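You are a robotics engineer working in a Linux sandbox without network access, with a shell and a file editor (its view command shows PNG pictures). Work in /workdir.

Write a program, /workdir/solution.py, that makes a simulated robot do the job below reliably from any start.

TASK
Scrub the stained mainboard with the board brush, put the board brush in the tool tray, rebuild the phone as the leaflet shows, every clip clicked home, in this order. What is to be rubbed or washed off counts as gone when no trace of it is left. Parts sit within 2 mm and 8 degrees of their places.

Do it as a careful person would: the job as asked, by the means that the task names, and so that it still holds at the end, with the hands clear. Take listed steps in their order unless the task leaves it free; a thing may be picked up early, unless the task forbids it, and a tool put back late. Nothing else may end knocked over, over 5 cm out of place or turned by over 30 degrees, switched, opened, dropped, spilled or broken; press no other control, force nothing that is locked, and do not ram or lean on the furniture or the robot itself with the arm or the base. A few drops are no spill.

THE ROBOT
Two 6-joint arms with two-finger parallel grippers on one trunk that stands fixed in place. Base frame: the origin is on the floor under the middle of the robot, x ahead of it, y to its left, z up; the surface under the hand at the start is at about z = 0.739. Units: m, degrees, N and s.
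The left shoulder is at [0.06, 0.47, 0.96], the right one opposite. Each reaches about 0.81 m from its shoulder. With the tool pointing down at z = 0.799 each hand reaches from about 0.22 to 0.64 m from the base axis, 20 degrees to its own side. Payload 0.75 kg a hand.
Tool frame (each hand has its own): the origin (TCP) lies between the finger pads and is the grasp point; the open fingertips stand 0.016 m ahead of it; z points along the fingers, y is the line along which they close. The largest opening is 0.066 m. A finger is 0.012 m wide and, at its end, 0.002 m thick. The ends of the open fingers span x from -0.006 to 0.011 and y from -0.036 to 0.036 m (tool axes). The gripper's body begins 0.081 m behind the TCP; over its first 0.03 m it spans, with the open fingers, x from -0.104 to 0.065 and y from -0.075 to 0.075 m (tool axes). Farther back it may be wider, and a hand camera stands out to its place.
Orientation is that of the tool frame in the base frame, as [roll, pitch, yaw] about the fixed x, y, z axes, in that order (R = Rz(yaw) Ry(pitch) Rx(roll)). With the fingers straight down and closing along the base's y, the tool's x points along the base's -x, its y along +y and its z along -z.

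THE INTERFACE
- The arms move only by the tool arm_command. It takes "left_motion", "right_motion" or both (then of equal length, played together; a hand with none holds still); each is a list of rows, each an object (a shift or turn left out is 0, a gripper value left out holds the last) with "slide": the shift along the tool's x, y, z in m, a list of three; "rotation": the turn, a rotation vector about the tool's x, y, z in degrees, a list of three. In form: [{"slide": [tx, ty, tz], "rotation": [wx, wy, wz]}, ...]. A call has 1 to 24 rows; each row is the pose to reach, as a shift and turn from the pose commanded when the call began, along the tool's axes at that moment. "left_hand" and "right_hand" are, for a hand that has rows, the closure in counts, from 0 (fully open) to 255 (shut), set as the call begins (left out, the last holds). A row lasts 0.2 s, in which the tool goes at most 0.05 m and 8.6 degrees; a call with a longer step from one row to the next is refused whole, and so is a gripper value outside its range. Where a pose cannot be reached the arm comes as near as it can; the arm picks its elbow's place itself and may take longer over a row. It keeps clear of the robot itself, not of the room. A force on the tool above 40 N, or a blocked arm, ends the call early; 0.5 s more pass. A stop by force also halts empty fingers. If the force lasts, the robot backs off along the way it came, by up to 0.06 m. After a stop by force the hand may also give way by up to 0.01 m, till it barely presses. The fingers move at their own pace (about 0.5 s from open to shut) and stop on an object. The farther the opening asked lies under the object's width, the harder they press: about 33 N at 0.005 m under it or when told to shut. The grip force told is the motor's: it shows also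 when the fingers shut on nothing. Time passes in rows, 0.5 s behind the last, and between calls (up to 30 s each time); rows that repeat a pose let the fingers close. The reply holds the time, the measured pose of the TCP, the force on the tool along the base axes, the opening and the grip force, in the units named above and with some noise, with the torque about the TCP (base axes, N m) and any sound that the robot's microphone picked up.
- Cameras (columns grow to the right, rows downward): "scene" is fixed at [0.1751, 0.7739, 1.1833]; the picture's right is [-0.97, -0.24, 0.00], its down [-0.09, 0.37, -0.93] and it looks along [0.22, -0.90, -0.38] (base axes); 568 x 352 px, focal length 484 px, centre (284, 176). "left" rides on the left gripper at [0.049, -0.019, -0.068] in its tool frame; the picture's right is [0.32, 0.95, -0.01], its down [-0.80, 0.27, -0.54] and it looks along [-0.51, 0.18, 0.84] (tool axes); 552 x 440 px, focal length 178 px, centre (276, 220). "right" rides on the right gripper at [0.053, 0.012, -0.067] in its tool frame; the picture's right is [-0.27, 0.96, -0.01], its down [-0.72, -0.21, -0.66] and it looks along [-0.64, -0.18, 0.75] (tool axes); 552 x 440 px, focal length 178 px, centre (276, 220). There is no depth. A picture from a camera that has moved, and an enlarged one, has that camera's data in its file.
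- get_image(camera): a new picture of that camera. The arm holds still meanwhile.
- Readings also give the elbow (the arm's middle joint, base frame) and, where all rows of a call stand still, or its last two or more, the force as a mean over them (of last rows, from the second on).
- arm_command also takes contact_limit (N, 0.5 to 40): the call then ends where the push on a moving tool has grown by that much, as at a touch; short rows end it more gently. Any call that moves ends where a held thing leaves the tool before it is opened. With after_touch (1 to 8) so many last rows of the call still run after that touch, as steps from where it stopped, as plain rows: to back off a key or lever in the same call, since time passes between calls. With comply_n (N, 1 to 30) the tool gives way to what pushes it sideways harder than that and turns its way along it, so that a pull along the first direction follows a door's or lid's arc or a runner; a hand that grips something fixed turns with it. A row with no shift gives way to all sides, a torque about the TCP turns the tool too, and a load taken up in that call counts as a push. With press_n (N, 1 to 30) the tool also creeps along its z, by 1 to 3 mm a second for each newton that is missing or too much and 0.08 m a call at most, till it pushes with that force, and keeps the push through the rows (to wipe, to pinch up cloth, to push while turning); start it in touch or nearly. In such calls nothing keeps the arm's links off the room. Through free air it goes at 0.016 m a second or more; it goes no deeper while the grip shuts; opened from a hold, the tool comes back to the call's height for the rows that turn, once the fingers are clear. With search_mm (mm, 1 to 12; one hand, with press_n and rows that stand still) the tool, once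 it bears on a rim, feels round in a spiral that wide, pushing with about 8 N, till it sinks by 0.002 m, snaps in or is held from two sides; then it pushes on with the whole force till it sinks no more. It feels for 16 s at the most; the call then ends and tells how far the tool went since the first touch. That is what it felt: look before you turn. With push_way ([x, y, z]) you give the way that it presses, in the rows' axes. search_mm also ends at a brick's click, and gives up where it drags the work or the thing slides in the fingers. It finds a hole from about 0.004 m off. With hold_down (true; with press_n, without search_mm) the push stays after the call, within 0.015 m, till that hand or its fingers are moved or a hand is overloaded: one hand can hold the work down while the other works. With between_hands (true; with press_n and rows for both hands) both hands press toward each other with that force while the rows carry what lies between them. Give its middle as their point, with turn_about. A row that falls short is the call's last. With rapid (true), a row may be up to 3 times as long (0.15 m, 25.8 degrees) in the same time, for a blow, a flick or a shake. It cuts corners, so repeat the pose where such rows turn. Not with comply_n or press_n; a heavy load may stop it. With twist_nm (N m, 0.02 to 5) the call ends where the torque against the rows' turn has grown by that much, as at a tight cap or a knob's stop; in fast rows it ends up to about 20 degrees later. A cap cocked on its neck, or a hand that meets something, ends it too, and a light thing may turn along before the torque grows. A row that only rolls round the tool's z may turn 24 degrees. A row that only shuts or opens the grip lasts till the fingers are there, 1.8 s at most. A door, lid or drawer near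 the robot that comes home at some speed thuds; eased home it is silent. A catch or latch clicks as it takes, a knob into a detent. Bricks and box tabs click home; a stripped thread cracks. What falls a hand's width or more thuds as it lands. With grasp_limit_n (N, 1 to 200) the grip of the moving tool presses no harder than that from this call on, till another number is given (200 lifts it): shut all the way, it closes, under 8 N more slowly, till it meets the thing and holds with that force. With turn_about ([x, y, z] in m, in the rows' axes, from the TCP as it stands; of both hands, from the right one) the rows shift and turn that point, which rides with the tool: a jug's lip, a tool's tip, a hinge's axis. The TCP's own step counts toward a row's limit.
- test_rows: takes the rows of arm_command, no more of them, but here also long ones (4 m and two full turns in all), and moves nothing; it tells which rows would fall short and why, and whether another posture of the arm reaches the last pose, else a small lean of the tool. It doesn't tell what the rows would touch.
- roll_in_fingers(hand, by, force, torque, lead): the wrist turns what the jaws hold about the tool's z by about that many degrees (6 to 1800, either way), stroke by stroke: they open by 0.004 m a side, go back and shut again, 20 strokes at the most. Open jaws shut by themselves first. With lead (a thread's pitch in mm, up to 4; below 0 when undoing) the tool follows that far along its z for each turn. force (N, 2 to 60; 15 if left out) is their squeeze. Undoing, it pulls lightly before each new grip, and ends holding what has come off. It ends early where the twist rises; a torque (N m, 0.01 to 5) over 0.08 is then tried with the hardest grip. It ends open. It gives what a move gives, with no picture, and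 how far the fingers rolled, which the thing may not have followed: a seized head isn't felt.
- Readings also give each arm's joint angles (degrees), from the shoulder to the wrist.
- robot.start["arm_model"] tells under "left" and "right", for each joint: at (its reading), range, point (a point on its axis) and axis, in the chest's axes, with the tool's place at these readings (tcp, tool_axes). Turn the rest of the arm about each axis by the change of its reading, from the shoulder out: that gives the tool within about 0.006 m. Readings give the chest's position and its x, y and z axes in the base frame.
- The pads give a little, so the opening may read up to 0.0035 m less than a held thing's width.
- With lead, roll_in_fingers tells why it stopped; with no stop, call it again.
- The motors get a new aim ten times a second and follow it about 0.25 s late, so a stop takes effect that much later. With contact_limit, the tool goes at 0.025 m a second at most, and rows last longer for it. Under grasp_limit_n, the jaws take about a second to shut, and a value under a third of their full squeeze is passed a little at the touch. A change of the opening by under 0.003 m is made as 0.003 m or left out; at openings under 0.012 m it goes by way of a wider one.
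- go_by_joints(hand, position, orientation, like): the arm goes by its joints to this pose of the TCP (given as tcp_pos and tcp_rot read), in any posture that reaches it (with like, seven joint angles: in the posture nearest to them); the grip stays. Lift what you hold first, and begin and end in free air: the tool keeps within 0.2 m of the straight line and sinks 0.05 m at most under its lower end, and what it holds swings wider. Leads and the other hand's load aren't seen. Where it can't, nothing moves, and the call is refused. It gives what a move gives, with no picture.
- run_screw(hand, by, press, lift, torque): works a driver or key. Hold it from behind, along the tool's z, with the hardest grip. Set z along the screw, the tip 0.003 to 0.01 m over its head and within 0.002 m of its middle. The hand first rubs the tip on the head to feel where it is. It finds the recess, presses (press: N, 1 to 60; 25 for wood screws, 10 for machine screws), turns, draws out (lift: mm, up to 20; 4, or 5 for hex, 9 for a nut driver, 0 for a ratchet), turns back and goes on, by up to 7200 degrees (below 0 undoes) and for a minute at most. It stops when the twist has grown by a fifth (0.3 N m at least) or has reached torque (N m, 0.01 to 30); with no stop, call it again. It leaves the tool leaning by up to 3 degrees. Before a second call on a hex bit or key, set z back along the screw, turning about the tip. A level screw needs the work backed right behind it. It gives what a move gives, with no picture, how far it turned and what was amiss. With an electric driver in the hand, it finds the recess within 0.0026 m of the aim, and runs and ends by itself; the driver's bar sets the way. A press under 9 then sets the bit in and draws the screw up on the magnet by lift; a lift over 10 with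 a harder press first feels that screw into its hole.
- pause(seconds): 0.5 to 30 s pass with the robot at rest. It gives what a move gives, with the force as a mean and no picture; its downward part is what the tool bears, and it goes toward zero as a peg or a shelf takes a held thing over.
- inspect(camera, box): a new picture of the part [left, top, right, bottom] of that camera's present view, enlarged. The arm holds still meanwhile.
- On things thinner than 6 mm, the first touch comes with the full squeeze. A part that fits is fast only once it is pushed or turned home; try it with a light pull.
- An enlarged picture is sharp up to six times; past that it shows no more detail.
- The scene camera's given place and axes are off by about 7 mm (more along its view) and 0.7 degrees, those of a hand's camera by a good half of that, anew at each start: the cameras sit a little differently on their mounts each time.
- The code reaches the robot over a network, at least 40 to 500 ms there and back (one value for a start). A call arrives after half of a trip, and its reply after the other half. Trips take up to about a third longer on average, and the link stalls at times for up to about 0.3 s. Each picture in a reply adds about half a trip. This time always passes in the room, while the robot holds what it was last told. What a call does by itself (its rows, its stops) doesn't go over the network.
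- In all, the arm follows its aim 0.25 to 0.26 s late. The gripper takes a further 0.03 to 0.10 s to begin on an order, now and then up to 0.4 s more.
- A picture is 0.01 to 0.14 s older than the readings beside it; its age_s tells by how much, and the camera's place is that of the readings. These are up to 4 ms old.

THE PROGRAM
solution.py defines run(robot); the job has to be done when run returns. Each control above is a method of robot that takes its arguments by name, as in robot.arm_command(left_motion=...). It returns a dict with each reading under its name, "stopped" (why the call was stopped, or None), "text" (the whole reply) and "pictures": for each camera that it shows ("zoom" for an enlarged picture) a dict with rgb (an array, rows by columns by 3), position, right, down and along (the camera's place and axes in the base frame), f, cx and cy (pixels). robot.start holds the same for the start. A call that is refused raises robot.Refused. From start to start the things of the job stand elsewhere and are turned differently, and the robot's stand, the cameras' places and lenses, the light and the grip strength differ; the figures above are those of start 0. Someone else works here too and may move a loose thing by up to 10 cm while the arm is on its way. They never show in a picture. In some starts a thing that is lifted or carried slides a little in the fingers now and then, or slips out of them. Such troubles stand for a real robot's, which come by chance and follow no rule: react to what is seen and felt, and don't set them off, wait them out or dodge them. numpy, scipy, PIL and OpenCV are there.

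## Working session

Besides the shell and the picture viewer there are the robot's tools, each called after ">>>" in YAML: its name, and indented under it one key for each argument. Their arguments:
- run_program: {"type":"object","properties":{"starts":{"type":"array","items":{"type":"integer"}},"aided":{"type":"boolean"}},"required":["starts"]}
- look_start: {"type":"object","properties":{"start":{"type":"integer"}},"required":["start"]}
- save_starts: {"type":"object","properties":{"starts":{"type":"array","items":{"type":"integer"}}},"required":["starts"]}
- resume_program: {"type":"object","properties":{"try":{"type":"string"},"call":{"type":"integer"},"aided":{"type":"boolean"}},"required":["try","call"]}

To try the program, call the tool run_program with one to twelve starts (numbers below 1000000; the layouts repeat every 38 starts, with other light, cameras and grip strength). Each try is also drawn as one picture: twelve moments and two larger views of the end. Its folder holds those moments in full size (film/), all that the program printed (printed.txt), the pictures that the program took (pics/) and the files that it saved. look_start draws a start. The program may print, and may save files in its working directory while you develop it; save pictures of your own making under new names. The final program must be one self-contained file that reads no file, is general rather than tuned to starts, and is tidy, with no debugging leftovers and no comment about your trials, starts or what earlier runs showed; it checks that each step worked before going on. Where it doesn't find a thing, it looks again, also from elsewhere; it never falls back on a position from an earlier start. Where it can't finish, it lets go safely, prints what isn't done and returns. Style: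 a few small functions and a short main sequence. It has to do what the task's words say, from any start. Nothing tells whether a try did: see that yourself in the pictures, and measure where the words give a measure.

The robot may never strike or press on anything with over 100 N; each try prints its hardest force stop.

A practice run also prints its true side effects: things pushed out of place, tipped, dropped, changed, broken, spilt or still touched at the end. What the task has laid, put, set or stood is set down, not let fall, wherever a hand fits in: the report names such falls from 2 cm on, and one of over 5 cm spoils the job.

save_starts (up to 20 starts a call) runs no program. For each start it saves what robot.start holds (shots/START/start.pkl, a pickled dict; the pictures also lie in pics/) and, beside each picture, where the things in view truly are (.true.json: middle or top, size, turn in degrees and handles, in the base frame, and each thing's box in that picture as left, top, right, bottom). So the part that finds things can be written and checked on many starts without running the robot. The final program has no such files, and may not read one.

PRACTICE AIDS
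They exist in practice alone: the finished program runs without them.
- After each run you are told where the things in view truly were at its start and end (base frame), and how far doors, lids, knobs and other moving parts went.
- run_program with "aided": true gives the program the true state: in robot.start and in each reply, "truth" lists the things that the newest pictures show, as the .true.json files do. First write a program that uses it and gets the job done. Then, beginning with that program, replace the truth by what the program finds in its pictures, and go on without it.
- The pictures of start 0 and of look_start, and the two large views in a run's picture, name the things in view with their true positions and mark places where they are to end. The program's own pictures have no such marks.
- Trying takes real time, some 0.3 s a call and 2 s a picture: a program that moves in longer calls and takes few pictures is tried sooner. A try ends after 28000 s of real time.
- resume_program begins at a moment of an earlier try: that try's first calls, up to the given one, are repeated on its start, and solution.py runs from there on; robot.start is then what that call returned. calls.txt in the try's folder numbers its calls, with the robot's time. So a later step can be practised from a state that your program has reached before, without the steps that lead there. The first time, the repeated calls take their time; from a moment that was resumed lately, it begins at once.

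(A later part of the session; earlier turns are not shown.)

```bash
cd /workdir && cat src/d_parts.py src/e_arm.py
```

```text
# A place to pinch a thing: its middle, direction and width, what speaks against it, and how deep the fingers may go.
Grip = namedtuple("Grip", "x y yaw width against depth", defaults=(0, np.inf))


class Item(Thing):
    """A thing to be carried.

    waist: at what height it is pinched; depth: how far under that the fingertips reach;
    sides: shapes of their own for a thing that looks quite different once it has rolled over.
    """

    def __init__(self, name, fold, grips, waist, depth):
        super().__init__(name, Shape(PRISMS[name]), fold)
        self.grips, self.waist, self.depth = grips, waist, depth
        self.small, self.thin = self.shape.radius < 12, self.shape.face < 2.5
        self.chunky = self.small and not self.thin
        self.sides, self.roll = {0: self.shape}, 0
        self.clutter, self.stops_made = None, 0
        # since it was last lifted: the grasps tried, the places it was taken to be in, and those where something changed
        self.misses, self.sightings, self.traces = [], [], []
        self.loose = name in ("wide camera", "main camera")


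class Part(Item):
    """A part of the phone, with its place in the frame.

    It may be let go a little tipped where no arm gets there otherwise.
    button: the point of it that is pressed; span: how far apart the fingertips stand there, along its x and y.
    """

    def __init__(self, name, seat, *description, button, span=(0, 0), clip=True):
        super().__init__(name, *description)
        self.seats = [pose(seat, 360 * k / self.fold * Z) for k in range(self.fold)]
        self.ways_in = self.seats + [T @ spin(5 * axis) for T in self.seats for axis in (X, -X, Y, -Y) if self.fold < 24]
        self.button, self.span, self.clip = button, span, clip
        self.broad = bool(self.shape.radius > 60)     # it hides the whole frame
        self.laid, self.stuck, self.clicks_before = False, False, None

    def nearest_seat(self, T):
        return max(self.seats, key=lambda seat: seat[:, 0] @ T[:, 0])


def across(length, width):
    return [Grip(0, 0, 0, width), Grip(0, 0, 90, length)]


def square(width):
    return across(width, width) + [Grip(0, 0, yaw, 1.4 * width, 3) for yaw in (45, 135)]


def around(diameter):
    return [Grip(0, 0, yaw, diameter) for yaw in range(0, 180, 15)]


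SCRUBBING_GRIPS = {0: Grip(75, 0, 0, 10.2), 90: Grip(54, -4.5, 0, 6), -90: Grip(54, 4.5, 0, 6), 180: Grip(0, 0, 0, 13)}
HANDLE_GRIPS = [Grip(x, 0, 0, 12, abs(x + 15) / 60) for x in (-15, 10, -55, 45)]


def phone_parts():
    """The parts in the order of the leaflet."""
    return [
        Part("selfie camera", (-67, 6.5, FLOOR), 4, square(7.85), 1.9, 1.4, button=4.2 * Z),
        Part("coin motor", (-67, -24, FLOOR), 24, around(9.8), 2.3, 2.8, button=3.1 * Z, clip=False),
        Part("earpiece", (-67, -8, FLOOR), 2, across(7.4, 13.8), 2.3, 1.4, button=3 * Z, clip=False),
        Part("wide camera", (-48, 22, FLOOR), 4, square(10.75), 3.2, 1.9, button=5.8 * Z),
        Part("main camera", (-63.5, 22, FLOOR), 4, square(12.7), 3.2, 1.9, button=5.9 * Z),
        Part("stained mainboard", (-29.65, 0, FLOOR), 1, [Grip(-12.85, -7, 90, 33), Grip(-20, -9.45, 0, 45.5, 4)],
             1.5, 3, button=(-13, -4, 2.75), span=(18, 16), clip=False),
        Part("loudspeaker", (62.7, 18.4, FLOOR), 2, across(20, 26.6), 2.8, 1.5, button=3.8 * Z, span=(10, 12)),
        Part("charging board", (62.8, -14.3, FLOOR), 1, across(19.85, 34.85), 1.3, 1.1,
             button=(0, -2, 2.3), span=(10, 9), clip=False),
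        Part("flat battery", (13.25, 4.1, FLOOR), 1, [Grip(x, 0, 0, 55.2, (x / 20) ** 2) for x in (0, -14, 14, -28, 28)],
             3, 1.6, button=4.4 * Z, span=(40, 40), clip=False),
        Part("link ribbon", (25.8, -28.3, FLOOR + 2.8), 2, [Grip(0, 0, 0, 6)], 0.9, 1.4, button=1.8 * Z),
        Part("board shield", (-42.3, 0, FLOOR + 3.8), 1, [Grip(0, -5, 90, 32.4), Grip(-7, -8.45, 0, 42.8, 4)], 0.5, 2.4,
             button=(0.5, -2, 0.6), span=(16, 16)),
        Part("fingerprint sensor", (-36, 0, FLOOR + 4.7), 24, around(11.6), 1.1, 2.9, button=1.6 * Z),
        Part("back cover", (0, 0, 8.3), 1, [Grip(-56.5, -9.6, 0, 48.8), Grip(-58.9, 0, 90, 32.3, 2.5, 0.9)], 1.1, 3.2,
             button=2 * Z, span=(30, 30)),
        Part("camera bezel", (-55.6, 21.9, 10.4), 2, [Grip(0, 0, 0, 19, 1, 1), Grip(0, 0, 90, 33.9)], 1.1, 2.4,
             button=1.2 * Z, span=(30.4, 15.4))]


# -------------------------------------------------------------------- arms

class Trouble(Exception):
    """A step did not work."""


class Lost(Exception):
    """A thing is nowhere to be found."""


def rows_between(A, B, shift, turn):
    """In how many steps of at most this shift and turn the pose A gets to B."""
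    move = as_vector(inv(A) @ B)
    return int(max(norm(move[:3]) / shift, norm(move[3:]) / turn)) + 1


def hand_pose(tip, yaw, lean=0, bank=0):
    """The tool pose with the fingertips there, pointing down, leaning toward the heading yaw and banked about it."""
    return pose(tip, yaw * Z) @ spin(bank * X) @ spin((180 - lean) * Y) @ pose(-TIP)


def fingertips(opening, width=TIP_WIDTH):
    """The corners of the fingers' ends, in the tool's axes."""
    return TIP + np.c_[box(width, opening), np.full(4, -0.2)]


def lowest(T, opening=0):
    """How far down the fingertips reach at a tool pose."""
    return apply(T, fingertips(opening))[:, 2].min()


class Arm:
    """One arm, commanded joint by joint so that its sag and friction can be allowed for."""
    # Command minus angle, in the middle of the friction, for the levers of the upper arm, the forearm and the hand.
    SAG = -np.array([[0, 0, 0], [.96, .64, .13], [0, .45, .08], [0, 0, 0], [0, 0, .35], [0, 0, 0]])
    FRICTION = np.array([.33, .66, .42, .14, .12, .27])     # half the dead band; the shoulder's per degree of sag
    SCATTER = np.array([.06, .12, .18, .14, .2, .12])       # of where a joint comes to rest
    CREEP = np.array([.015, .01, .01, .2, .2, .15])         # the step at which the friction builds up
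    STIFFNESS = np.radians([76, 210, 225, 36, 78, 18]) * 1000     # N mm per degree
    LIFT_LIMIT = 69.9

    def __init__(self, robot, belief, side):
        self.robot, self.belief, self.side = robot, belief, side
        self.slot, self.load, self.clicks, self.q = belief.reserve(len(belief.ARM_DOUBT)), None, 0, 0
        belief.lasting += list(self.slot)
        self.fence = SHOULDER["right"][1]       # how far to the right it goes of its own accord
        self.read(robot.start)
        picture = robot.start["pictures"][side]
        self.focal, self.middle = picture["f"], np.array([picture["cx"], picture["cy"]])
        self.given_mount, self.mount_readings = inv(forward(side, self.q)) @ camera_pose(picture), []
        self.command, self.trim, self.friction = self.q, np.zeros(6), self.FRICTION
        self.steady = False     # whether the command lets the heavy joints rest; else they may creep on
        self.trim_doubt, self.friction_doubt = (0.5 * self.SCATTER) ** 2, (0.12 * self.FRICTION) ** 2
        self.fingers = Thing("fingers", None)
        belief.put(self.fingers, np.eye(4), np.zeros(6), self)

    def call(self, control, **arguments):
        try:
            reply = getattr(self.robot, control)(**arguments)
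        except self.robot.Refused as refusal:
            raise Trouble(f"{control} was refused: {refusal}") from None
        heard = "".join(line for line in reply["text"].splitlines() if line.startswith("heard"))
        self.clicks += heard.count("snap") - heard.count("pop")
        return reply

    # what is known about it

    def read(self, reply):
        def value(name):
            return np.array(reply[f"{self.side}_{name}"], float)
        before, self.q = self.q, np.delete(value("joint angles"), 2)
        self.travel = min(1, norm((self.q - before) * [1, 1, .5, 1, .5, .3]) / 30)
        self.belief.loosen(self.slot, np.sqrt(self.travel) * self.belief.ARM_DRIFT)
        self.poses = [pose(value("tcp_pos") * 1000,
                           Rotation.from_euler("xyz", value("tcp_rot"), degrees=True).as_rotvec(degrees=True))]
        self.angles, self.force, self.opening = self.q, value("contact_force"), 1000 * value("opening")
        self.squeeze, self.reply, self.view = value("finger_force"), reply, View()
        self.fuse()

    def fuse(self):
        """The joint angles that agree best with all readings taken at this posture."""
        back = inv(forward(self.side, self.angles))
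        weight = np.sqrt(len(self.poses)) / np.array([.12, .12, .12, .05, .05, .05])
        miss = np.mean([as_vector(back @ T) for T in self.poses], 0)
        A = np.r_[jacobian(self.side, self.angles) * weight[:, None], np.eye(6) / 0.04]
        self.q = self.angles + np.linalg.lstsq(A, np.r_[miss * weight, np.zeros(6)], rcond=None)[0]

    @staticmethod
    def levers(q):
        return np.sin(np.radians([q[1] + 11, q[1] + q[2], q[1] + q[2] + q[4]]))

    def bending(self, q):
        """How each offset and bend of the error model shows in the joints."""
        return np.c_[np.eye(6), np.eye(6)[:, [1, 2, 4]] * (self.levers(q) - [.85, .95, 0])]

    def sensitivity(self):
        J = jacobian(self.side, self.q + self.offsets(self.q))
        return np.c_[J @ self.bending(self.q), np.r_[self.tool[:3, :3].T, np.zeros((3, 3))]]

    def offsets(self, q):
        return self.bending(q) @ self.belief.state[self.slot[:9]]

    def pose_at(self, q):
        return pose(self.belief.state[self.slot[9:12]]) @ forward(self.side, q + self.offsets(q))

    def joints_for(self, T):
        q = inverse(self.side, pose(-self.belief.state[self.slot[9:12]]) @ T)
        return q - self.offsets(q - self.offsets(q))

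    @property
    def tool(self):
        return self.pose_at(self.q)

    @property
    def tip(self):
        return apply(self.tool, TIP)

    @property
    def lowest(self):
        return lowest(self.tool, self.opening)

    @property
    def mount(self):
        return self.given_mount @ nudge(self.belief.state[self.slot[12:]])

    @property
    def eye(self):
        return self.tool @ self.mount

    # its camera

    def snap(self, point=None, size=0):
        """Add a picture to the view from this posture: whole, or enlarged to a patch of that size at the point."""
        while self.travel > 0.01:
            self.read(self.call("pause", seconds=0.5))
        if point is None:
            picture = self.call("get_image", camera=self.side)["pictures"][self.side]
        else:
            seen = apply(inv(self.eye), point)
            scale = self.focal / max(seen[2], 10)
            half = self.middle * np.clip(size * scale / (2 * self.middle[1]), 1 / 6, 1)
            centre = np.clip(seen[:2] * scale + self.middle, half, 2 * self.middle - half)
            box = [float(v) for v in np.r_[centre - half, centre + half]]
            picture = self.call("inspect", camera=self.side, box=box)["pictures"]["zoom"]
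        told = camera_pose(picture) @ inv(self.given_mount)
        self.mount_readings.append(as_vector(inv(told) @ self.poses[0]))
        self.poses.append(told @ nudge(np.mean(self.mount_readings, 0)))
        self.fuse()
        self.view.add(picture)
        DEBUG.picture(self, picture)

    def sight(self, hiding=()):
        """The view from this posture, but for what the fingers and these things hide, and its eye."""
        bodies = [apply(self.tool, blade) for blade in Fingers(self.opening).blades(60)]
        bodies += [apply(thing.place, thing.shape.hull + np.sign(thing.shape.hull) * [2.5, 2.5, 0]) for thing in hiding]
        self.view.screen_off([apply(inv(self.eye), body) for body in bodies])
        return self.view, self.eye

    def hints(self, thing, within, yaws=(-6, -3, 0, 3, 6)):
        """Poses before the camera that a search for a thing finds within so many mm of its place."""
        (T, _, S), shape = self.belief.expect(self, thing), thing.shape
        ray = inv(T)[:3, 3]
        doubt = np.sqrt(ray @ S[:3, :3] @ ray) / (ray @ ray)
        planes = [pose(k * doubt * T[:3, 3]) @ T @ pose(shape.face * Z)
                  for k in ((-1.6, -0.8, 0, 0.8, 1.6) if doubt * shape.radius > 1.5 * shape.step else (0,))]
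        return [None] + [Survey.near(self.view, plane, shape, within).find(shape, yaws)[0][1] for plane in planes]

    def see(self, thing, least=0.35, within=0, hiding=(), **options):
        """Match a thing in the pictures taken at this posture. Gives the share of its edges found, or 0."""
        if thing is not self.fingers:
            self.sight(hiding)
        return self.belief.observe(self, self.view, thing, least, self.hints(thing, within, **options) if within else [None])

    # its motion

    def dead_band(self, q):
        """What the friction's measure is multiplied by: the shoulder's grows with its load."""
        return np.array([1, -self.SAG[1] @ self.levers(q), 1, 1, 1, 1])

    def lead(self, q, ways=0, force=np.zeros(3)):
        """The command that brings the joints, moving these ways, to these angles with the fingertips exerting a force."""
        force = force @ forward(self.side, q)[:3, :3]
        give = np.degrees(jacobian(self.side, q).T) @ np.r_[force, np.radians(np.cross(TIP, force))] / self.STIFFNESS
        return q + self.SAG @ self.levers(q) + self.trim + ways * self.friction * self.dead_band(q) + give

    def swing(self, T):
        """Go through free air by the joints. This also sets the command to a known pose."""
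        q = self.lead(self.joints_for(T))
        aim = forward(self.side, q)
        angles = Rotation.from_matrix(aim[:3, :3]).as_euler("xyz", degrees=True)
        self.read(self.call("go_by_joints", hand=self.side, position=list(aim[:3, 3] / 1000), orientation=list(angles),
                            like=list(np.insert(q, 2, 0))))
        self.command, self.steady = q, False

    def send(self, commands, opening=None, **options):
        """Play rows of joint commands."""
        if opening is not None:
            options[f"{self.side}_hand"] = int(round(255 * np.clip(1 - opening / 66, 0, 1)))
        rows, self.steady = [self.command], self.steady and np.array_equal(commands[-1], self.command)
        for q in np.minimum(commands, [360, self.LIFT_LIMIT, 360, 360, 360, 360]):
            n = rows_between(forward(self.side, rows[-1]), forward(self.side, q), 46, 8)
            rows += list(np.linspace(rows[-1], q, n + 1)[1:])
        for k in range(1, len(rows), 24):
            chunk, back = rows[k:k + 24], inv(forward(self.side, self.command))
            moves = [as_vector(back @ forward(self.side, q)) for q in chunk]
            options[f"{self.side}_motion"] = [{"slide": list(m[:3] / 1000), "rotation": list(m[3:])} for m in moves]
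            self.read(self.call("arm_command", **options))
            self.command = self.q if self.reply["stopped"] else chunk[-1]
            DEBUG.move(self)
            if self.reply["stopped"] and (self.load or "left the tool" not in self.reply["stopped"]):
                raise Trouble(self.reply["stopped"])
            if self.load and self.opening < 2:
                raise Trouble(f"the {self.load.name} left the tool")
            if self.reply["stopped"]:
                return self.send(rows[k:])
            if "out of reach" in self.reply["text"]:
                self.swing(pose([2, 0, 2]) @ self.tool)

    def bearing(self, q, force):
        """The command under which the joints stay at these angles while the fingertips bear down with a force."""
        return self.lead(q, np.sign(force) * np.eye(6)[1], -force * Z)

    def grip(self, opening, rows=3, force=0, **options):
        self.send([self.command if self.steady and not force else self.bearing(self.q, force)] * rows, opening, **options)

    def go(self, *goals, pace=30, force=0, **options):
        """Move the tool in straight lines through these poses, easing out of the first and into the last."""
        poses = [self.tool]
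        for start, goal in zip([self.tool, *goals], goals):
            n = rows_between(start, goal, pace, 6.5)
            poses += [between(start, goal, step / n) for step in range(1, n + 1)]
        poses[1:1] = [between(*poses[:2], 0.3)]
        poses[-1:-1] = [between(*poses[-2:], 0.65)]
        path = [self.joints_for(T) for T in poses[1:]]
        ways = np.tanh(np.diff([self.q, *path], axis=0) / self.CREEP)
        self.send([self.lead(q, way, -force * Z) for q, way in zip(path, ways)], **options)

    def rise(self, height, pace=6):
        self.go(raised(self.tool, height), pace=pace)

    def adjust(self, step):
        """Make one small step of the joints, and learn their trim and friction from the miss."""
        before, way = self.q, np.tanh(step / self.CREEP)
        command = self.lead(before + step, way)
        if abs(command - self.command)[:3].max() < 0.15 and not step[1]:
            # The motors ignore a command that barely changes, so vary the shoulder's within its dead band.
            command[1] += np.copysign(0.2, command[1] - self.command[1])
        self.send([command])
        self.steady = not step[:3].any()
        stuck = (abs(self.q - before) < 0.04) * [1, 1, 1, 0, 0, 1]
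        miss, way = (before + step - self.q + 0.1 * way * stuck).clip(-.5, .5), way * self.dead_band(before)
        gain = (step != 0) / (self.trim_doubt + way ** 2 * self.friction_doubt + self.SCATTER ** 2)
        self.trim = (self.trim + gain * self.trim_doubt * miss).clip(-2.5 * self.SCATTER, 2.5 * self.SCATTER)
        self.friction = (self.friction + gain * self.friction_doubt * way * miss).clip(*np.outer([.5, 1.6], self.FRICTION))
        self.trim_doubt = self.trim_doubt * (1 - gain * self.trim_doubt) + (0.02 * self.FRICTION) ** 2
        self.friction_doubt = self.friction_doubt * (1 - gain * way ** 2 * self.friction_doubt) + (0.02 * self.FRICTION) ** 2

    def linearise(self, goal, points):
        """How the joints shift these points of the tool and turn the tool, and what of that is missing to a goal."""
        T = self.tool
        J = np.kron(np.eye(2), T[:3, :3]) @ jacobian(self.side, self.q + self.offsets(self.q))
        levers = np.radians(np.dot(points, T[:3, :3].T))
        return (np.vstack([J[:3] + np.cross(J[3:].T, lever).T for lever in levers] + [J[3:]]),
                np.r_[(apply(goal, points) - apply(T, points)).ravel(), as_vector(goal @ inv(T))[3:]])

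    def steer(self, goal, points, across, upright, tries, turn=2.5):
        """Adjust the joints till these points of the tool are within so many mm of where the goal has them."""
        scale = np.r_[np.tile([across, across, upright], len(points)), turn, turn, 2.5]
        self.trim_doubt = np.maximum(self.trim_doubt, (0.3 * self.SCATTER) ** 2)
        if rows_between(self.tool, goal, 15, 6) > 1:
            self.go(raised(self.tool, 12), raised(goal, 12), raised(goal, 4), pace=6)
        for attempt in range(tries + 1):
            A, miss = self.linearise(goal, points)
            DEBUG.steer(self, attempt, miss, len(points))
            near = abs(miss / scale).max() < 1 + attempt / tries
            if near and self.steady or attempt == tries:
                DEBUG.steered(self)
                return near
            if attempt == 3 and abs(miss[:-3]).max() > 3.5 + upright:      # the robot may have cut a command short
                self.swing(raised(self.tool, 3))
            else:
                self.adjust(self.best_step(A / scale[:, None], miss / scale, near or attempt == tries - 1))

    @staticmethod
    def best_step(A, miss, wrist_only):
        """The step that removes the miss with the fewest of the three heavy joints, which stay put when unused."""
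        for heavy in ((0, 0, 0), (0, 1, 0), (0, 0, 1), (1, 0, 0), (0, 1, 1), (1, 1, 0), (1, 1, 1)):
            used = A * [*heavy, 1, 1, 1]
            step = np.linalg.solve(used.T @ used + 0.3 * np.eye(6), used.T @ miss)
            if wrist_only or abs(A @ step - miss).max() < 0.85 - 0.15 * sum(heavy):
                break
        return step

    def push(self, force, T):
        """Bear down with this force on what holds the tool up at the pose T."""
        command = self.bearing(self.joints_for(T), force)
        self.send([(self.command + command) / 2, command])

    def drag(self, shift, turn, force=4):
        """Bear down lightly, and pull harder and harder till the fingertips have shifted and turned so far."""
        tips = fingertips(self.opening, 0)[1:3]
        goal = pose(self.tip + shift, turn * Z) @ pose(-self.tip) @ self.tool
        way = unit(self.linearise(goal, tips)[1][:6])
        weight = np.r_[np.ones(6), 0.15, 0.15, 0.15]
        for pull in np.arange(0.5, 6, 0.6):
            A, miss = self.linearise(goal, tips)
            if miss[:6] @ way < 0.4:
                break
            A = A * weight[:, None] * [1, 0, 1, 1, 1, 1]     # the shoulder has too much friction for this
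            step = np.linalg.solve(A.T @ A + 0.01 * np.eye(6), A.T @ (miss * [1, 1, 0, 1, 1, 0, 0, 0, 0.15]))
            self.send([self.lead(self.q + step, np.tanh(step / 0.2), pull * unit(shift) - force * Z)])
            DEBUG.say("   drag", apply(goal, TIP) - self.tip, self.force)
```

```bash
cd /workdir && cat src/f_plan.py src/g_hand.py
```

```text
# ---------------------------------------------------------------- planning

CARRY = 46      # how high over the table the fingertips travel
BODY = np.c_[polygon(65, 25, 0, 50, -104, 25, -104, -25, 0, -50, 65, -25), np.full(6, -81)]    # the gripper's corners
CAMERA = np.array([51, 0, -68])
SHANKS = np.concatenate([Fingers(20).blades(length) for length in (25, 50)])[:, [4, 7]].reshape(-1, 3)


def hand_angles(T):
    """The yaw, the lean and the bank of a tool pose."""
    return heading(T[:, 1]) - 90, heading(-T[2, [2, 0]]), np.degrees(np.arcsin(T[2, 1]))


def spread(poses, points):
    """The points at each of many poses."""
    return points @ np.swapaxes(poses[..., :3, :3], -1, -2) + poses[..., None, :3, 3]


def off_trunk(T):
    """How far the gripper's body stays from the robot's own at these tool poses."""
    return (spread(T, BODY) @ [1, 0, 0.3]).min(-1) - 434


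def strain(arm, T):
    """How awkward tool poses are for an arm; infinite where it cannot take them."""
    q = inverse(arm.side, T) - arm.offsets(np.array([0, 62, 45, 0, 45, 0]))
    _, lift, elbow, twist, bend, roll = np.moveaxis(abs(q), -1, 0)
    lean = np.degrees(np.arccos(np.clip(-T[..., 2, 2], -1, 1)))
    terms = [lean / 40, (55 - elbow) / 15, (lift - 64) / 4, twist / 70, (28 - bend) / 15, roll / 300, 1 - off_trunk(T) / 35]
    possible = np.all([lift < 70, elbow > 20, twist < 100, bend > 15, bend < 118, roll < 160, lean < 62, terms[-1] < 1], 0)
    return np.where(possible, np.square(np.maximum(terms, 0)).sum(0), np.inf)


def effort(bench, T):
    """The strain of tool poses for each arm; infinite too where the hand would meet the jig or the trays."""
    cost = np.array([strain(arm, T) for arm in bench.arms])
    some = np.isfinite(cost).any(0)
    x, y, z = np.moveaxis(spread(inv(bench.phone.pose) @ T[some], np.r_[BODY, SHANKS]), -1, 0)
    blocked = ((abs(x) < 102) & (abs(y) < 60) & (z < 7)).any(1) | (z[:, :len(BODY)] < 16 - JIG).any(1)
    cost[:, some] += np.where(blocked, np.inf, 0)
    return cost


def aloft(arm, T, height=CARRY):
    return raised(T, max(0, arm.belief.table + height - apply(T, TIP)[2]))


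def in_reach(arm, T, elbow=45):
    """The pose, shifted as far as it takes to keep the hand over the bench, and the elbow bent and off the wall."""
    T = pose([max(0, 25 - off_trunk(T)), max(0, arm.fence - T[1, 3]), 0]) @ T
    inward = pose(-2 * unit((T[:3, 3] - SHOULDER[arm.side]) * [T[0, 3] > 330, 1, 0]))
    while arm.joints_for(T)[2] < elbow:
        T = inward @ T
    while arm.joints_for(T)[1] < -15:
        T = pose(5 * X) @ T
    return T


def route(arm, A, B):
    """Tool poses from A to B along which the wrist stays within its limits and a held thing stays level."""
    (yaw_a, *tilts_a), (yaw_b, *tilts_b) = hand_angles(A), hand_angles(B)
    q_a, q_b = arm.joints_for(A), arm.joints_for(B)
    turn = wrap(yaw_b - yaw_a)
    for turn in (turn, turn - np.copysign(360, turn)):
        a, b = np.r_[apply(A, TIP), yaw_a, tilts_a], np.r_[apply(B, TIP), yaw_a + turn, tilts_b]
        stops = np.linspace(a, b, int(max(norm((b - a)[:3]) / 29, norm((b - a)[3:]) / 6.3)) + 2)
        path = [in_reach(arm, hand_pose(s[:3], *s[3:]), min(40, q_a[2], q_b[2])) for s in stops[1:-1]] + [B]
        q = np.array([q_a] + [arm.joints_for(T) for T in path])
        if abs(np.diff(q, axis=0)).max() < 45 and abs(q[1:, [3, 5]]).max() < 172 and q[:, 4].max() < 124:
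            return path
    return None


def pinch(lean, depth):
    """The tool pose with the blades centred on the origin and their lowest corner so far under it."""
    T = hand_pose(0 * Z, 0, lean)
    T = raised(T, -depth - lowest(T))
    blade = apply(T, np.r_[BLADE_END[1:3], BLADE_END[1:3] + 30 * BLADE_TAPER[1:3]])
    corner = blade[:2, 2].argmin()
    sides = [np.interp(0, blade[i, 2] + [0, 1e-3, 2e-3], blade[i, 0]) for i in ([corner, 0, 2], [corner, 1, 3])]
    return pose(-np.mean(sides) * X) @ T


def on_posts(item, table):
    return tilt(item.pose) < 10 and (POST + TRAY) / 2 < item.pose[2, 3] - table < JIG


def ground(item, table):
    """The height of what is under the fingers beside an item."""
    return (item.pose[2, 3] if tilt(item.pose) < 1.5 else item.foot) - (POST - TRAY) * on_posts(item, table)


def lies_true(item):
    """Whether an item is so large and flat that its tilt can be trusted, and the hand has to follow it."""
    return isinstance(item, Part) and not item.small


def grasps(bench, item):
    """All ways to pinch an item where it lies: tool poses, widths, and what speaks against each, anywhere and here."""
    options, floor, raised_up = [], ground(item, bench.belief.table), on_posts(item, bench.belief.table)
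    for grip in item.grips[:2 if item.roll else None]:
        centre, closing = apply(item.pose, [grip.x, grip.y, item.waist]), (item.pose @ spin(grip.yaw * Z))[:3, 1]
        slope = closing[2] * (lies_true(item) and abs(closing[2]) < 0.55)
        jaws = pose(centre, (heading(closing) - 90) * Z) @ spin(np.degrees(np.arcsin(slope)) * X)
        fingers = Fingers(grip.width + 6).outline()[::7]
        at_corners = raised_up and item.fold == 24 and abs(wrap(heading(closing) - bench.post_yaw, 90)) > 14
        bottom = item.foot + 0.2 if at_corners else floor + abs(slope) * grip.width / 2 + 0.75 * item.chunky
        for lean in range(-40, 51, 5):
            T = pinch(lean, min(item.depth, grip.depth, centre[2] - bottom))
            for flip, shift in product((0, 180), (0,) if item.thin else (0, -3.5, 3.5)):
                G = jaws @ spin(flip * Z) @ pose(shift * X) @ T
                on_item = inv(item.pose) @ G
                crowded = 1e3 * (grip.against >= 3) if raised_up else 25 * item.clutter(apply(on_item, fingers))
                missed = sum(np.exp(-(norm(as_vector(inv(on_item) @ M)[3:]) / 25) ** 2) for M in item.misses)
                edge_on = item.thin * (max(0, 28 - abs(apply(on_item, CAMERA)[2])) / 6) ** 2
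                options.append((G, grip.width, grip.against + abs(shift) / 4,
                                15 * closing[2] ** 2 + crowded + 2 * missed + edge_on + 3 * at_corners))
    starts, widths, against, here = (np.array(column) for column in zip(*options))
    over = hindrance(bench.phone, starts, widths)
    starts[:, 2, 3] += np.minimum(over, item.shape.face / 3) * (len(item.misses) % 2 == 0)
    return starts, widths, against, here + over ** 2


def hindrance(phone, T, widths):
    """How far fingers round things of these widths have to stay over the tool poses T, to clear what is in the phone."""
    tips = spread(inv(phone.pose) @ T, np.array([np.concatenate(Fingers(width + 3).blades(4)) for width in widths]))
    near, over = (abs(tips[..., :2]) < [80, 40]).all(-1).any(-1), np.zeros(T.shape[:-2])
    over[near] = np.maximum(0, -phone.shape.clearance(tips[near], 2.5))
    return over


def easiest(bench, cost, starts, ends, widths):
    """Of the ways to carry, indexed by arm, end and grasp, the cheapest that a wrist can follow."""
    for a, end, g in zip(*np.unravel_index(np.argsort(cost, None)[:150], cost.shape)):
        arm = bench.arms[a]
        if np.isfinite(cost[a, end, g]) and route(arm, aloft(arm, starts[g]), aloft(arm, ends[end, g])):
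            return Carry(arm, starts[g], widths[g], ends[end, g], end, cost[a, end, g])
    return Carry(None, None, 0, None, 0, np.inf)


Carry = namedtuple("Carry", "arm start width end goal cost")


def plan_carry(bench, item, goals, stops=()):
    """The first leg of the easiest way to one of the goals, if need be by way of stops on the table."""
    starts, widths, against, here = grasps(bench, item)
    ends = np.array([*goals, *stops])[:, None] @ inv(item.pose if lies_true(item) else level(item.pose)) @ starts
    cost, is_stop = effort(bench, ends), np.arange(len(ends)) >= len(goals)
    cost[:, ~is_stop] += (hindrance(bench.phone, ends[~is_stop], widths) / 3) ** 2
    rest = np.array([4 * (tilt(goal) > 3) for goal in goals] + [np.inf] * len(stops), float)
    for _ in range(2):
        onward = (cost + rest[:, None]).min(1, keepdims=True) + against
        rest[is_stop] = 1.5 + 1.5 * item.thin + 2 * item.stops_made + (cost + onward).min((0, 2))[is_stop]
    rest += norm(ends[:, 0, :3, 1] - starts[0, :3, 1], axis=1) * item.shape.radius / 150
    return easiest(bench, (effort(bench, starts) + against + here)[:, None] + cost + rest[:, None], starts, ends, widths)


def plan_turn(bench, item, stops):
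    """The carry to one of the stops that turns an item farthest toward upright."""
    starts, widths, against, here = grasps(bench, item)
    options = [(stop[:3, 3] + height * Z, heading(stop[:3, 3] - shoulder), lean) for stop in stops[::len(stops) // 6 + 1]
               for shoulder in SHOULDER.values() for lean in range(-45, 61, 5) for height in (8, 14, 20)]
    ends = np.array([hand_pose(*option) for option in options])
    up = unit(item.pose[:3, 2] @ starts[:, :3, :3] * [1, 0, 1])
    askew = np.degrees(np.arccos(np.clip(ends[:, 2, :3] @ up.T, -1, 1)))
    release = effort(bench, ends) + [(tip[2] - bench.belief.table) / 15 for tip, _, _ in options]
    cost = (effort(bench, starts) + against + here)[:, None] + release[..., None] + askew / 12 + 5 * (askew > 91)
    return easiest(bench, cost, starts, np.broadcast_to(ends[:, None], (*askew.shape, 4, 4)), widths)


def plan_leg(bench, item, goals):
    """The next carry on an item's way to one of the goals, and whether it is the last."""
    if tilt(item.pose) > (12 if item.shape.radius < SHORT else 50):
        return plan_turn(bench, item, bench.stops(item)), False
    if tilt(item.pose) > 12:
        return plan_carry(bench, item, bench.stops(item)), False
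    carry = plan_carry(bench, item, goals)
    if carry.cost > 3 + 2 * item.stops_made:
        carry = plan_carry(bench, item, goals, bench.stops(item))
    item.stops_made += carry.goal >= len(goals)
    return carry, carry.goal < len(goals)


def plan_touch(bench, part):
    """The arm, the tool pose and the opening that best bring a corner of each fingertip onto a part in the phone."""
    T = bench.phone.pose @ part.nearest_seat(inv(bench.phone.pose) @ part.pose)
    point = np.r_[apply(part.pose, part.button)[:2], apply(T, part.button)[2]]
    yaws, leans = np.transpose(list(product(range(0, 360, 15), (-20, -12, 12, 16, 20, 25, 30, 35, 40, 45, 50))))
    poses = np.array([hand_pose(point, heading(part.pose[:, 0]) + yaw, lean) @ pose([-TIP_WIDTH / 2 * np.sign(lean), 0, 0.2])
                      for yaw, lean in zip(yaws, leans)])
    openings = [(part.span / (abs(spin(yaw * Z)[:2, 1]) + 1e-6)).min() for yaw in yaws]
    room = np.array([bench.phone.shape.clearance(apply(inv(bench.phone.pose) @ G, Fingers(opening).outline()[::3]), 1.5)
                     for G, opening in zip(poses, openings)])
    twisting = (yaws % 90 > 0) * np.ptp(part.span)
    cost = (effort(bench, poses) + 3 * np.minimum(room - 0.3, 0) ** 2 + twisting
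            + [np.minimum(strain(arm, raised(poses, -30)), 20) + 0.5 * (arm is not bench.arm) for arm in bench.arms])
    if not np.isfinite(cost.min()):
        raise Trouble(f"no fingertip gets to the {part.name}")
    a, k = np.unravel_index(cost.argmin(), cost.shape)
    return bench.arms[a], poses[k], openings[k]


# ---------------------------------------------------------------- handling

JIG_PLAY = [.5, .5, 0, 0, 0, .4]    # how far a touch may shift and turn the frame in the jig


def travel(arm, T, **options):
    """Bring the tool to a pose over the things on the table."""
    start, end = aloft(arm, arm.tool), aloft(arm, T)
    path = route(arm, start, end)
    if path:
        arm.go(start, *path, pace=16 if arm.load else 30, **options)
    elif arm.load:
        raise Trouble(f"the wrist cannot turn the {arm.load.name} that far")
    else:
        arm.go(in_reach(arm, aloft(arm, start, 130)))
        arm.swing(in_reach(arm, aloft(arm, end, 130)))
        arm.go(end, **options)
    if T[2, 3] < end[2, 3] - 1:
        arm.go(T, pace=10)


def overlook(arm, point, distance, turn=0, least_lean=0):
    """A tool pose that points at the point from this high over it, leaning as little as the arm's reach allows."""
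    yaw = heading(point - SHOULDER[arm.side])
    options = np.array([hand_pose(point, yaw, lean) @ spin(turn * Z) @ pose([-8, 0, -distance / np.cos(np.radians(lean))])
                        for lean in range(least_lean, 55, 5)])
    return in_reach(arm, options[np.argmin(strain(arm, options) + np.arange(len(options)) / 4)], 30)


def viewpoint(arm, T, point, side):
    """A tool pose turned like T, from which the camera sees the point past the fingers, so many degrees to one side."""
    T = aloft(arm, T)
    eye, ray = (T @ arm.mount)[:3, 3], T[:3, :3] @ np.tan(np.radians([-12, side, 45]))
    return in_reach(arm, pose(point - eye - ray * (point - eye)[2] / ray[2]) @ T, 30)


def look(arm, thing, **options):
    arm.snap(thing.middle, 2 * thing.shape.radius + 16 + 2 * options.get("within", 0))
    return arm.see(thing, **options)


def follow(arm, thing):
    """Look at a thing again, trusting this view most for where it lies across."""
    arm.belief.loosen(thing.slot, [.4, .4, .1, 0, 0, .2])
    if not look(arm, thing, least=0.25):
        raise Trouble(f"the {thing.name} is not where it was")


def examine(arm, thing, T, hiding=(), spare=0):
    """Measure where a thing is from two places, with the hand turned as in T. So many of the views may fail.

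    A load is kept on the robot's side of the thing, where the table is within reach.
    """
    for side, within in zip(np.copysign([32, 12], T[0, 1]) if arm.load else (-20, 20), (12, 5)):
        travel(arm, viewpoint(arm, T, apply(T, TIP), side), opening=None if arm.load else 66)
        if thing.shape.radius > 60:
            arm.snap(apply(T, TIP), 100)
        spare -= not look(arm, thing, within=within, hiding=hiding)
        if spare < 0:
            raise Trouble(f"the {thing.name} is not where it was")


def tied(T, thing):
    """A function that gives the pose T, shifted and turned about the vertical as the thing has been since."""
    then = thing.pose
    return lambda: pose(thing.pose[:3, 3], heading((thing.pose @ inv(then))[:, 0]) * Z) @ pose(-then[:3, 3]) @ T


def alight(arm, T, allowed):
    """Set the fingertips down lightly from just over the pose T, and again if they land more than so many mm off."""
    aim = raised(T, 5)
    for slack in (0, 0.1, 0.2, 0.4, 0.7, np.inf):
        arm.steer(aim, fingertips(arm.opening, 0), 0.6, 1, 15)
        arm.rise(apply(T, TIP)[2] - arm.tip[2] - 0.5, pace=3)
        miss = (arm.tip - apply(T, TIP)) * [1, 1, 0]
        if norm(miss) < allowed + slack:
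            break
        aim = pose(-0.5 * miss.clip(-2, 2)) @ aim
        arm.rise(5)
    arm.push(2.5, raised(arm.tool, min(0, apply(T, TIP)[2] + 1.5 - arm.tip[2])))


def feel_ground(arm, item):
    """Set the open fingers down on either side of an item, and so learn how high it lies."""
    floor = ground(item, arm.belief.table)
    arm.rise(floor + 0.5 - arm.lowest, pace=4)
    arm.push(5, arm.tool)
    DEBUG.say("FEEL", item.name, "%.2f" % (arm.lowest - floor), "lean %.0f" % hand_angles(arm.tool)[1], arm.side, arm.force)
    if (-3 if floor < arm.belief.table + JIG else -1.2) < arm.lowest - floor < 3:
        arm.belief.feel(arm, item, arm.lowest - floor)
    arm.push(0.5, arm.tool)


def feel_middle(arm, part, T):
    """Touch the middle of a broad part with the hand turned as in T, and so learn how high it lies."""
    button = apply(part.pose, part.button)
    T = pose(button - apply(T, TIP)) @ T
    higher = touch(arm, raised(T, button[2] - lowest(T)), 20)
    DEBUG.say("FEEL", part.name, "%.2f" % higher, "lean %.0f" % hand_angles(arm.tool)[1], arm.side, arm.force)
    arm.belief.feel(arm, part, higher)
    arm.rise(12, pace=5)


def reach_round(item, carry, phone):
    """Bring the open fingers round an item. Gives the pose in the tool's axes that it will have once they shut."""
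    arm, table, pads = carry.arm, carry.arm.belief.table, fingertips(carry.width)
    raised_up, in_phone, is_part = on_posts(item, table), item.foot > table + JIG + 1.5, isinstance(item, Part)
    landmark = phone if in_phone and item.chunky else item      # single views mistake the frame's ribs for such a part
    grasp, place, item.laid = tied(carry.start, landmark), tied(item.pose, landmark), False
    item.misses.append(inv(item.pose) @ grasp())
    examine(arm, landmark, grasp())
    flat = abs(wrap(tilt(item.pose), 180)) < max(3, 150 / max(15, item.shape.radius))
    if raised_up and is_part and item.broad:
        feel_middle(arm, item, grasp())
    opening = carry.width + 8 + 5 * raised_up - 3 * in_phone
    above = 3 + apply(item.pose, item.shape.hull)[:, 2].max() - lowest(grasp())
    travel(arm, raised(grasp(), above + 2), opening=opening)
    follow(arm, landmark)
    arm.steer(raised(grasp(), above), pads, 1, 2, 15, turn=0.6 if item.thin else 2.5)
    item.loose = True
    if is_part and flat and (item.thin or not in_phone) and not (raised_up and item.shape.radius > 40):
        feel_ground(arm, item)
    goal = lowest(grasp(), opening)
    if item.thin and not flat:
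        arm.rise(goal - 1.5 - arm.lowest, pace=3)
    elif goal > ground(item, table) + 0.6 or abs(arm.lowest - goal) > 1.5:
        arm.rise(goal - arm.lowest, pace=4)
        follow(arm, landmark)
        upright = 0.7 if goal < item.foot - 1 else 0.4 - 0.18 * item.thin + item.roughness[2]
        arm.steer(grasp(), pads * [0.3, 0.5, 1], 0.7 if item.small else 1.3, upright, 20)
        if norm(arm.tip - apply(grasp(), TIP)) > (2.5 if raised_up else 5):
            raise Trouble(f"the fingers do not get round the {item.name}")
    else:
        follow(arm, landmark)
        if item.small and norm((arm.tip - apply(grasp(), TIP))[:2]) > 0.8:
            arm.rise(5)
            alight(arm, grasp(), 0.7)
    if landmark is phone:
        item.pose = place()
    DEBUG.say("before", as_vector(inv(grasp()) @ arm.tool), "low %.2f" % (arm.lowest - item.foot), arm.force)
    return nudge(as_vector(inv(arm.tool) @ grasp()) * [1, 0, 1, 0, 1, 0]) @ inv(grasp()) @ item.pose


def pick(item, carry, phone):
    """Pinch an item as planned, and lift it. Tells whether the fingers have it squarely."""
    arm, held = carry.arm, reach_round(item, carry, phone)
    height = arm.tip[2]
    arm.grip(0, 6, force=3 * (arm.lowest < ground(item, arm.belief.table) + 0.5), grasp_limit_n=15)
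    DEBUG.say("SHUT %s %.1f of %.1f" % (item.name, arm.opening, carry.width))
    squarely = abs(arm.opening + 0.7 - carry.width) < (1.5 if item.small or item.foot > arm.belief.table + JIG else 3.5)
    if arm.opening < 0.5 * min(carry.width, 12) or not squarely and item.foot > arm.belief.table + POST - 4:
        raise Trouble(f"the fingers missed the {item.name}")
    arm.belief.put(item, held, item.roughness + [.5, .5, .2, 1, 1, 1.5], arm)
    arm.load = item
    look(arm, item)
    arm.rise(20)
    DEBUG.say("rose %.1f" % (arm.tip[2] - height))
    if arm.tip[2] < height + 14.5:
        arm.rise(height - arm.tip[2], pace=4)
        let_go(arm, item.place, np.full(6, 3))
        raise Trouble(f"the {item.name} does not come away freely")
    item.misses, item.sightings, item.traces = [], [], []
    return squarely


def check_load(arm):
    """Measure how the load sits in the fingers, where it may have slid."""
    item, before = arm.load, arm.load.pose
    slide = adjoint(inv(item.pose) @ pose(TIP - 2 * Z)) * [3, 0.5, 3, 3, 12, 3]
    arm.snap(item.middle, 2 * item.shape.radius + 22)
    (T, _, S), view = arm.belief.expect(arm, item), arm.sight()[0]
    still = fit(view, item.shape, T, S + 0.04 ** 2 * slide @ slide.T)[0]
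    slid = max(fit(view, item.shape, T, S + slide @ slide.T, hint)[0] for hint in arm.hints(item, 9))
    DEBUG.say("  load %.2f %.2f" % (still, slid))
    for share in (1,) if slid > max(0.4, still + 0.15) else (0.04, 0.2, 1):
        arm.belief.loosen(item.slot, share * slide)
        if arm.see(item, 0.18, within=9 * (share == 1)):
            break
    else:
        raise Trouble(f"the {item.name} is not to be seen in the fingers")
    if tilt(inv(before) @ item.pose) > 22:
        raise Trouble(f"the {item.name} has swung round in the fingers")


def let_go(arm, T, doubt):
    """Open the fingers a little, expect their load at T, and draw them away: sideways first, if one is under it."""
    item, arm.load = arm.load, None
    arm.belief.put(item, T, doubt)
    arm.grip(arm.opening + 4.5 + 5 * item.roughness[1])
    if abs(hand_angles(arm.tool)[2]) > 30:
        arm.go(pose(-25 * unit(arm.tool[:3, 2] * [1, 1, 0]) + 3 * Z) @ arm.tool, pace=4)
    arm.rise(15)


def set_down(arm, T, floor):
    """Bring the load to the tool pose T, or as near as keeps it and the fingers just off the floor, and let it go."""
    item = arm.load
    lowest = apply(T, np.r_[apply(item.pose, item.shape.hull), BLADE_END])[:, 2].min()
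    T = raised(T, max(0, floor + 0.5 - lowest))
    travel(arm, raised(T, 8))
    arm.steer(raised(T, 6), [TIP], 3, 2, 5)
    arm.rise(apply(T, TIP)[2] - arm.tip[2], pace=3)
    let_go(arm, raised(item.place, floor - item.foot), [2, 2, 1, 3, 3, 3])


def rub(arm, spot, width=25):
    """Stroke the held brush to and fro along the x of the pose spot, working across this width."""
    held = inv(arm.load.pose @ BRISTLES[arm.load.roll])
    T = spot @ pose(-width / 2 * Y) @ held
    travel(arm, raised(T, 10), opening=0, grasp_limit_n=200)
    arm.steer(raised(T, 6), [TIP], 1.5, 2, 6)
    arm.rise(-9, pace=3)
    arm.push(3, arm.tool)
    spot = raised(spot, arm.tip[2] - apply(T, TIP)[2])
    floor = arm.tip[2] - 3
    strokes = [spot @ pose([13 * (-1) ** k, y, 0]) @ held
               for k, y in enumerate(np.arange(-width / 2 - 2, width / 2 + 4, 0.5).clip(-width / 2, width / 2 + 1))]
    for k in range(0, len(strokes), 7):
        arm.go(*strokes[k:k + 7], pace=7, force=3)
        DEBUG.say("  rub", apply(inv(spot) @ arm.load.place, BRISTLES[arm.load.roll][:3, 3]), arm.force, arm.opening)
        if arm.tip[2] < floor or arm.opening < 3.5:
            raise Trouble(f"the {arm.load.name} gives way in the fingers")
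    arm.rise(12, pace=4)
    check_load(arm)


def lay_in(arm, phone, seat):
    """Hold the load just over its seat in the phone and let it go."""
    part, corners = arm.load, arm.load.shape.corners()
    gap, play = 1.5, 0.7 if part.thin and part.clip else 0.5

    def over(gap):
        T = seat @ inv(part.pose)
        points = np.vstack([apply(T, Fingers(arm.opening + wider).outline()) for wider in (0, 2.5, 4.5)]
                           + [apply(seat, part.shape.hull)])
        return phone.pose @ raised(T, gap + max(1.8, -phone.shape.clearance(points, 1)))

    def check():
        arm.snap((phone.pose @ seat)[:3, 3], 120)
        check_load(arm)
        arm.belief.loosen(phone.slot, [.2, .2, 0, 0, 0, .15])
        arm.see(phone, hiding=[part])
        if tilt(inv(arm.tool) @ over(gap)) > 5 and np.isinf(strain(arm, over(gap))):
            raise Trouble(f"the {part.name} has swung round in the fingers")

    arm.belief.loosen(phone.slot, JIG_PLAY)
    examine(arm, phone, over(20), [part], spare=1)
    part.laid = True
    travel(arm, over(6))
    check()
    for _ in range(3):
        if not arm.steer(over(gap), apply(part.pose, corners), 0.6 * play, 0.9, 25):
            gap += 0.6
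        check()
        DEBUG.say("hover", as_vector(inv(phone.pose @ seat) @ part.place), arm.force)
        if abs(apply(part.place, corners) - apply(phone.pose @ seat, corners))[:, :2].max() < play:
            break
    let_go(arm, phone.pose @ raised(seat, 1.4), [.7, .7, 1.5, 3, 3, 2])


def misfit(arm, phone, part):
    """Look at a part in the phone from three sides. Gives the motion from its seat to where it lies, if it is seen."""
    shape, seat, sights = part.shape, part.nearest_seat(inv(phone.pose) @ part.pose), []
    arm.belief.loosen(phone.slot, JIG_PLAY)
    for turn in np.array([100, 0, -100]) * np.copysign(1, arm.q[5] * MIRROR[arm.side][5]):
        T = overlook(arm, part.middle, 30 + shape.radius / 2, turn)
        travel(arm, viewpoint(arm, T, part.middle, 20), opening=66)
        arm.snap(part.middle, 2 * shape.radius + 24)
        seen = look(arm, phone, within=4, hiding=[part])
        sights.append((arm.sight()[0], inv(phone.seen) if seen else inv(phone.pose) @ arm.eye))
    view, eye = sights[0]
    survey = Survey.near(view, inv(eye) @ raised(seat, shape.face + 1), shape, 5)
    starts = seat, inv(phone.pose) @ part.pose, eye @ survey.find(shape, range(-24, 25, 3))[0][1]
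    doubt = 1.2, 1.2, .6, 40 / shape.radius, 40 / shape.radius, 3
    quality, T = max((triangulate(shape, sights, start, 0.5, doubt) for start in starts), key=first)
    DEBUG.misfit(arm, part, seat, sights, quality, T, off_colour(shape, sights, T))
    if quality < (0.33 if shape.radius < SHORT else 0.48):
        return None
    arm.belief.put(part, phone.pose @ T, np.ones(6))
    return as_vector(inv(seat) @ T) * [1, 1, 1, 1, 1, part.fold < 24]


def touch(arm, T, opening):
    """Bear down lightly with the fingertips at the pose T. Gives how far over it they come to rest."""
    travel(arm, raised(T, 6), opening=opening)
    alight(arm, T, 1 + opening / 10)
    return arm.lowest - lowest(T)


def press(arm, limit):
    """Bear down harder and harder, up to a force or a step past a click, or till the fingertips slide off."""
    T, clicks, out = arm.tool, arm.clicks, []
    for force in range(7, limit + 10, 5):
        clicked = arm.clicks > clicks
        arm.push(force, T)
        out.append("%d:%.1f/%d%s" % (force, (arm.tip - apply(T, TIP))[2], arm.force[2], "C" * (arm.clicks - clicks)))
        if clicked or arm.force[2] > limit or norm(arm.tip - apply(T, TIP)) > 3.5:
            break
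    DEBUG.say("press", np.round(hand_angles(T)), (arm.tip - apply(T, TIP)) @ spin(hand_angles(T)[0] * Z)[:3, :3], *out)
    arm.push(0, T)
```

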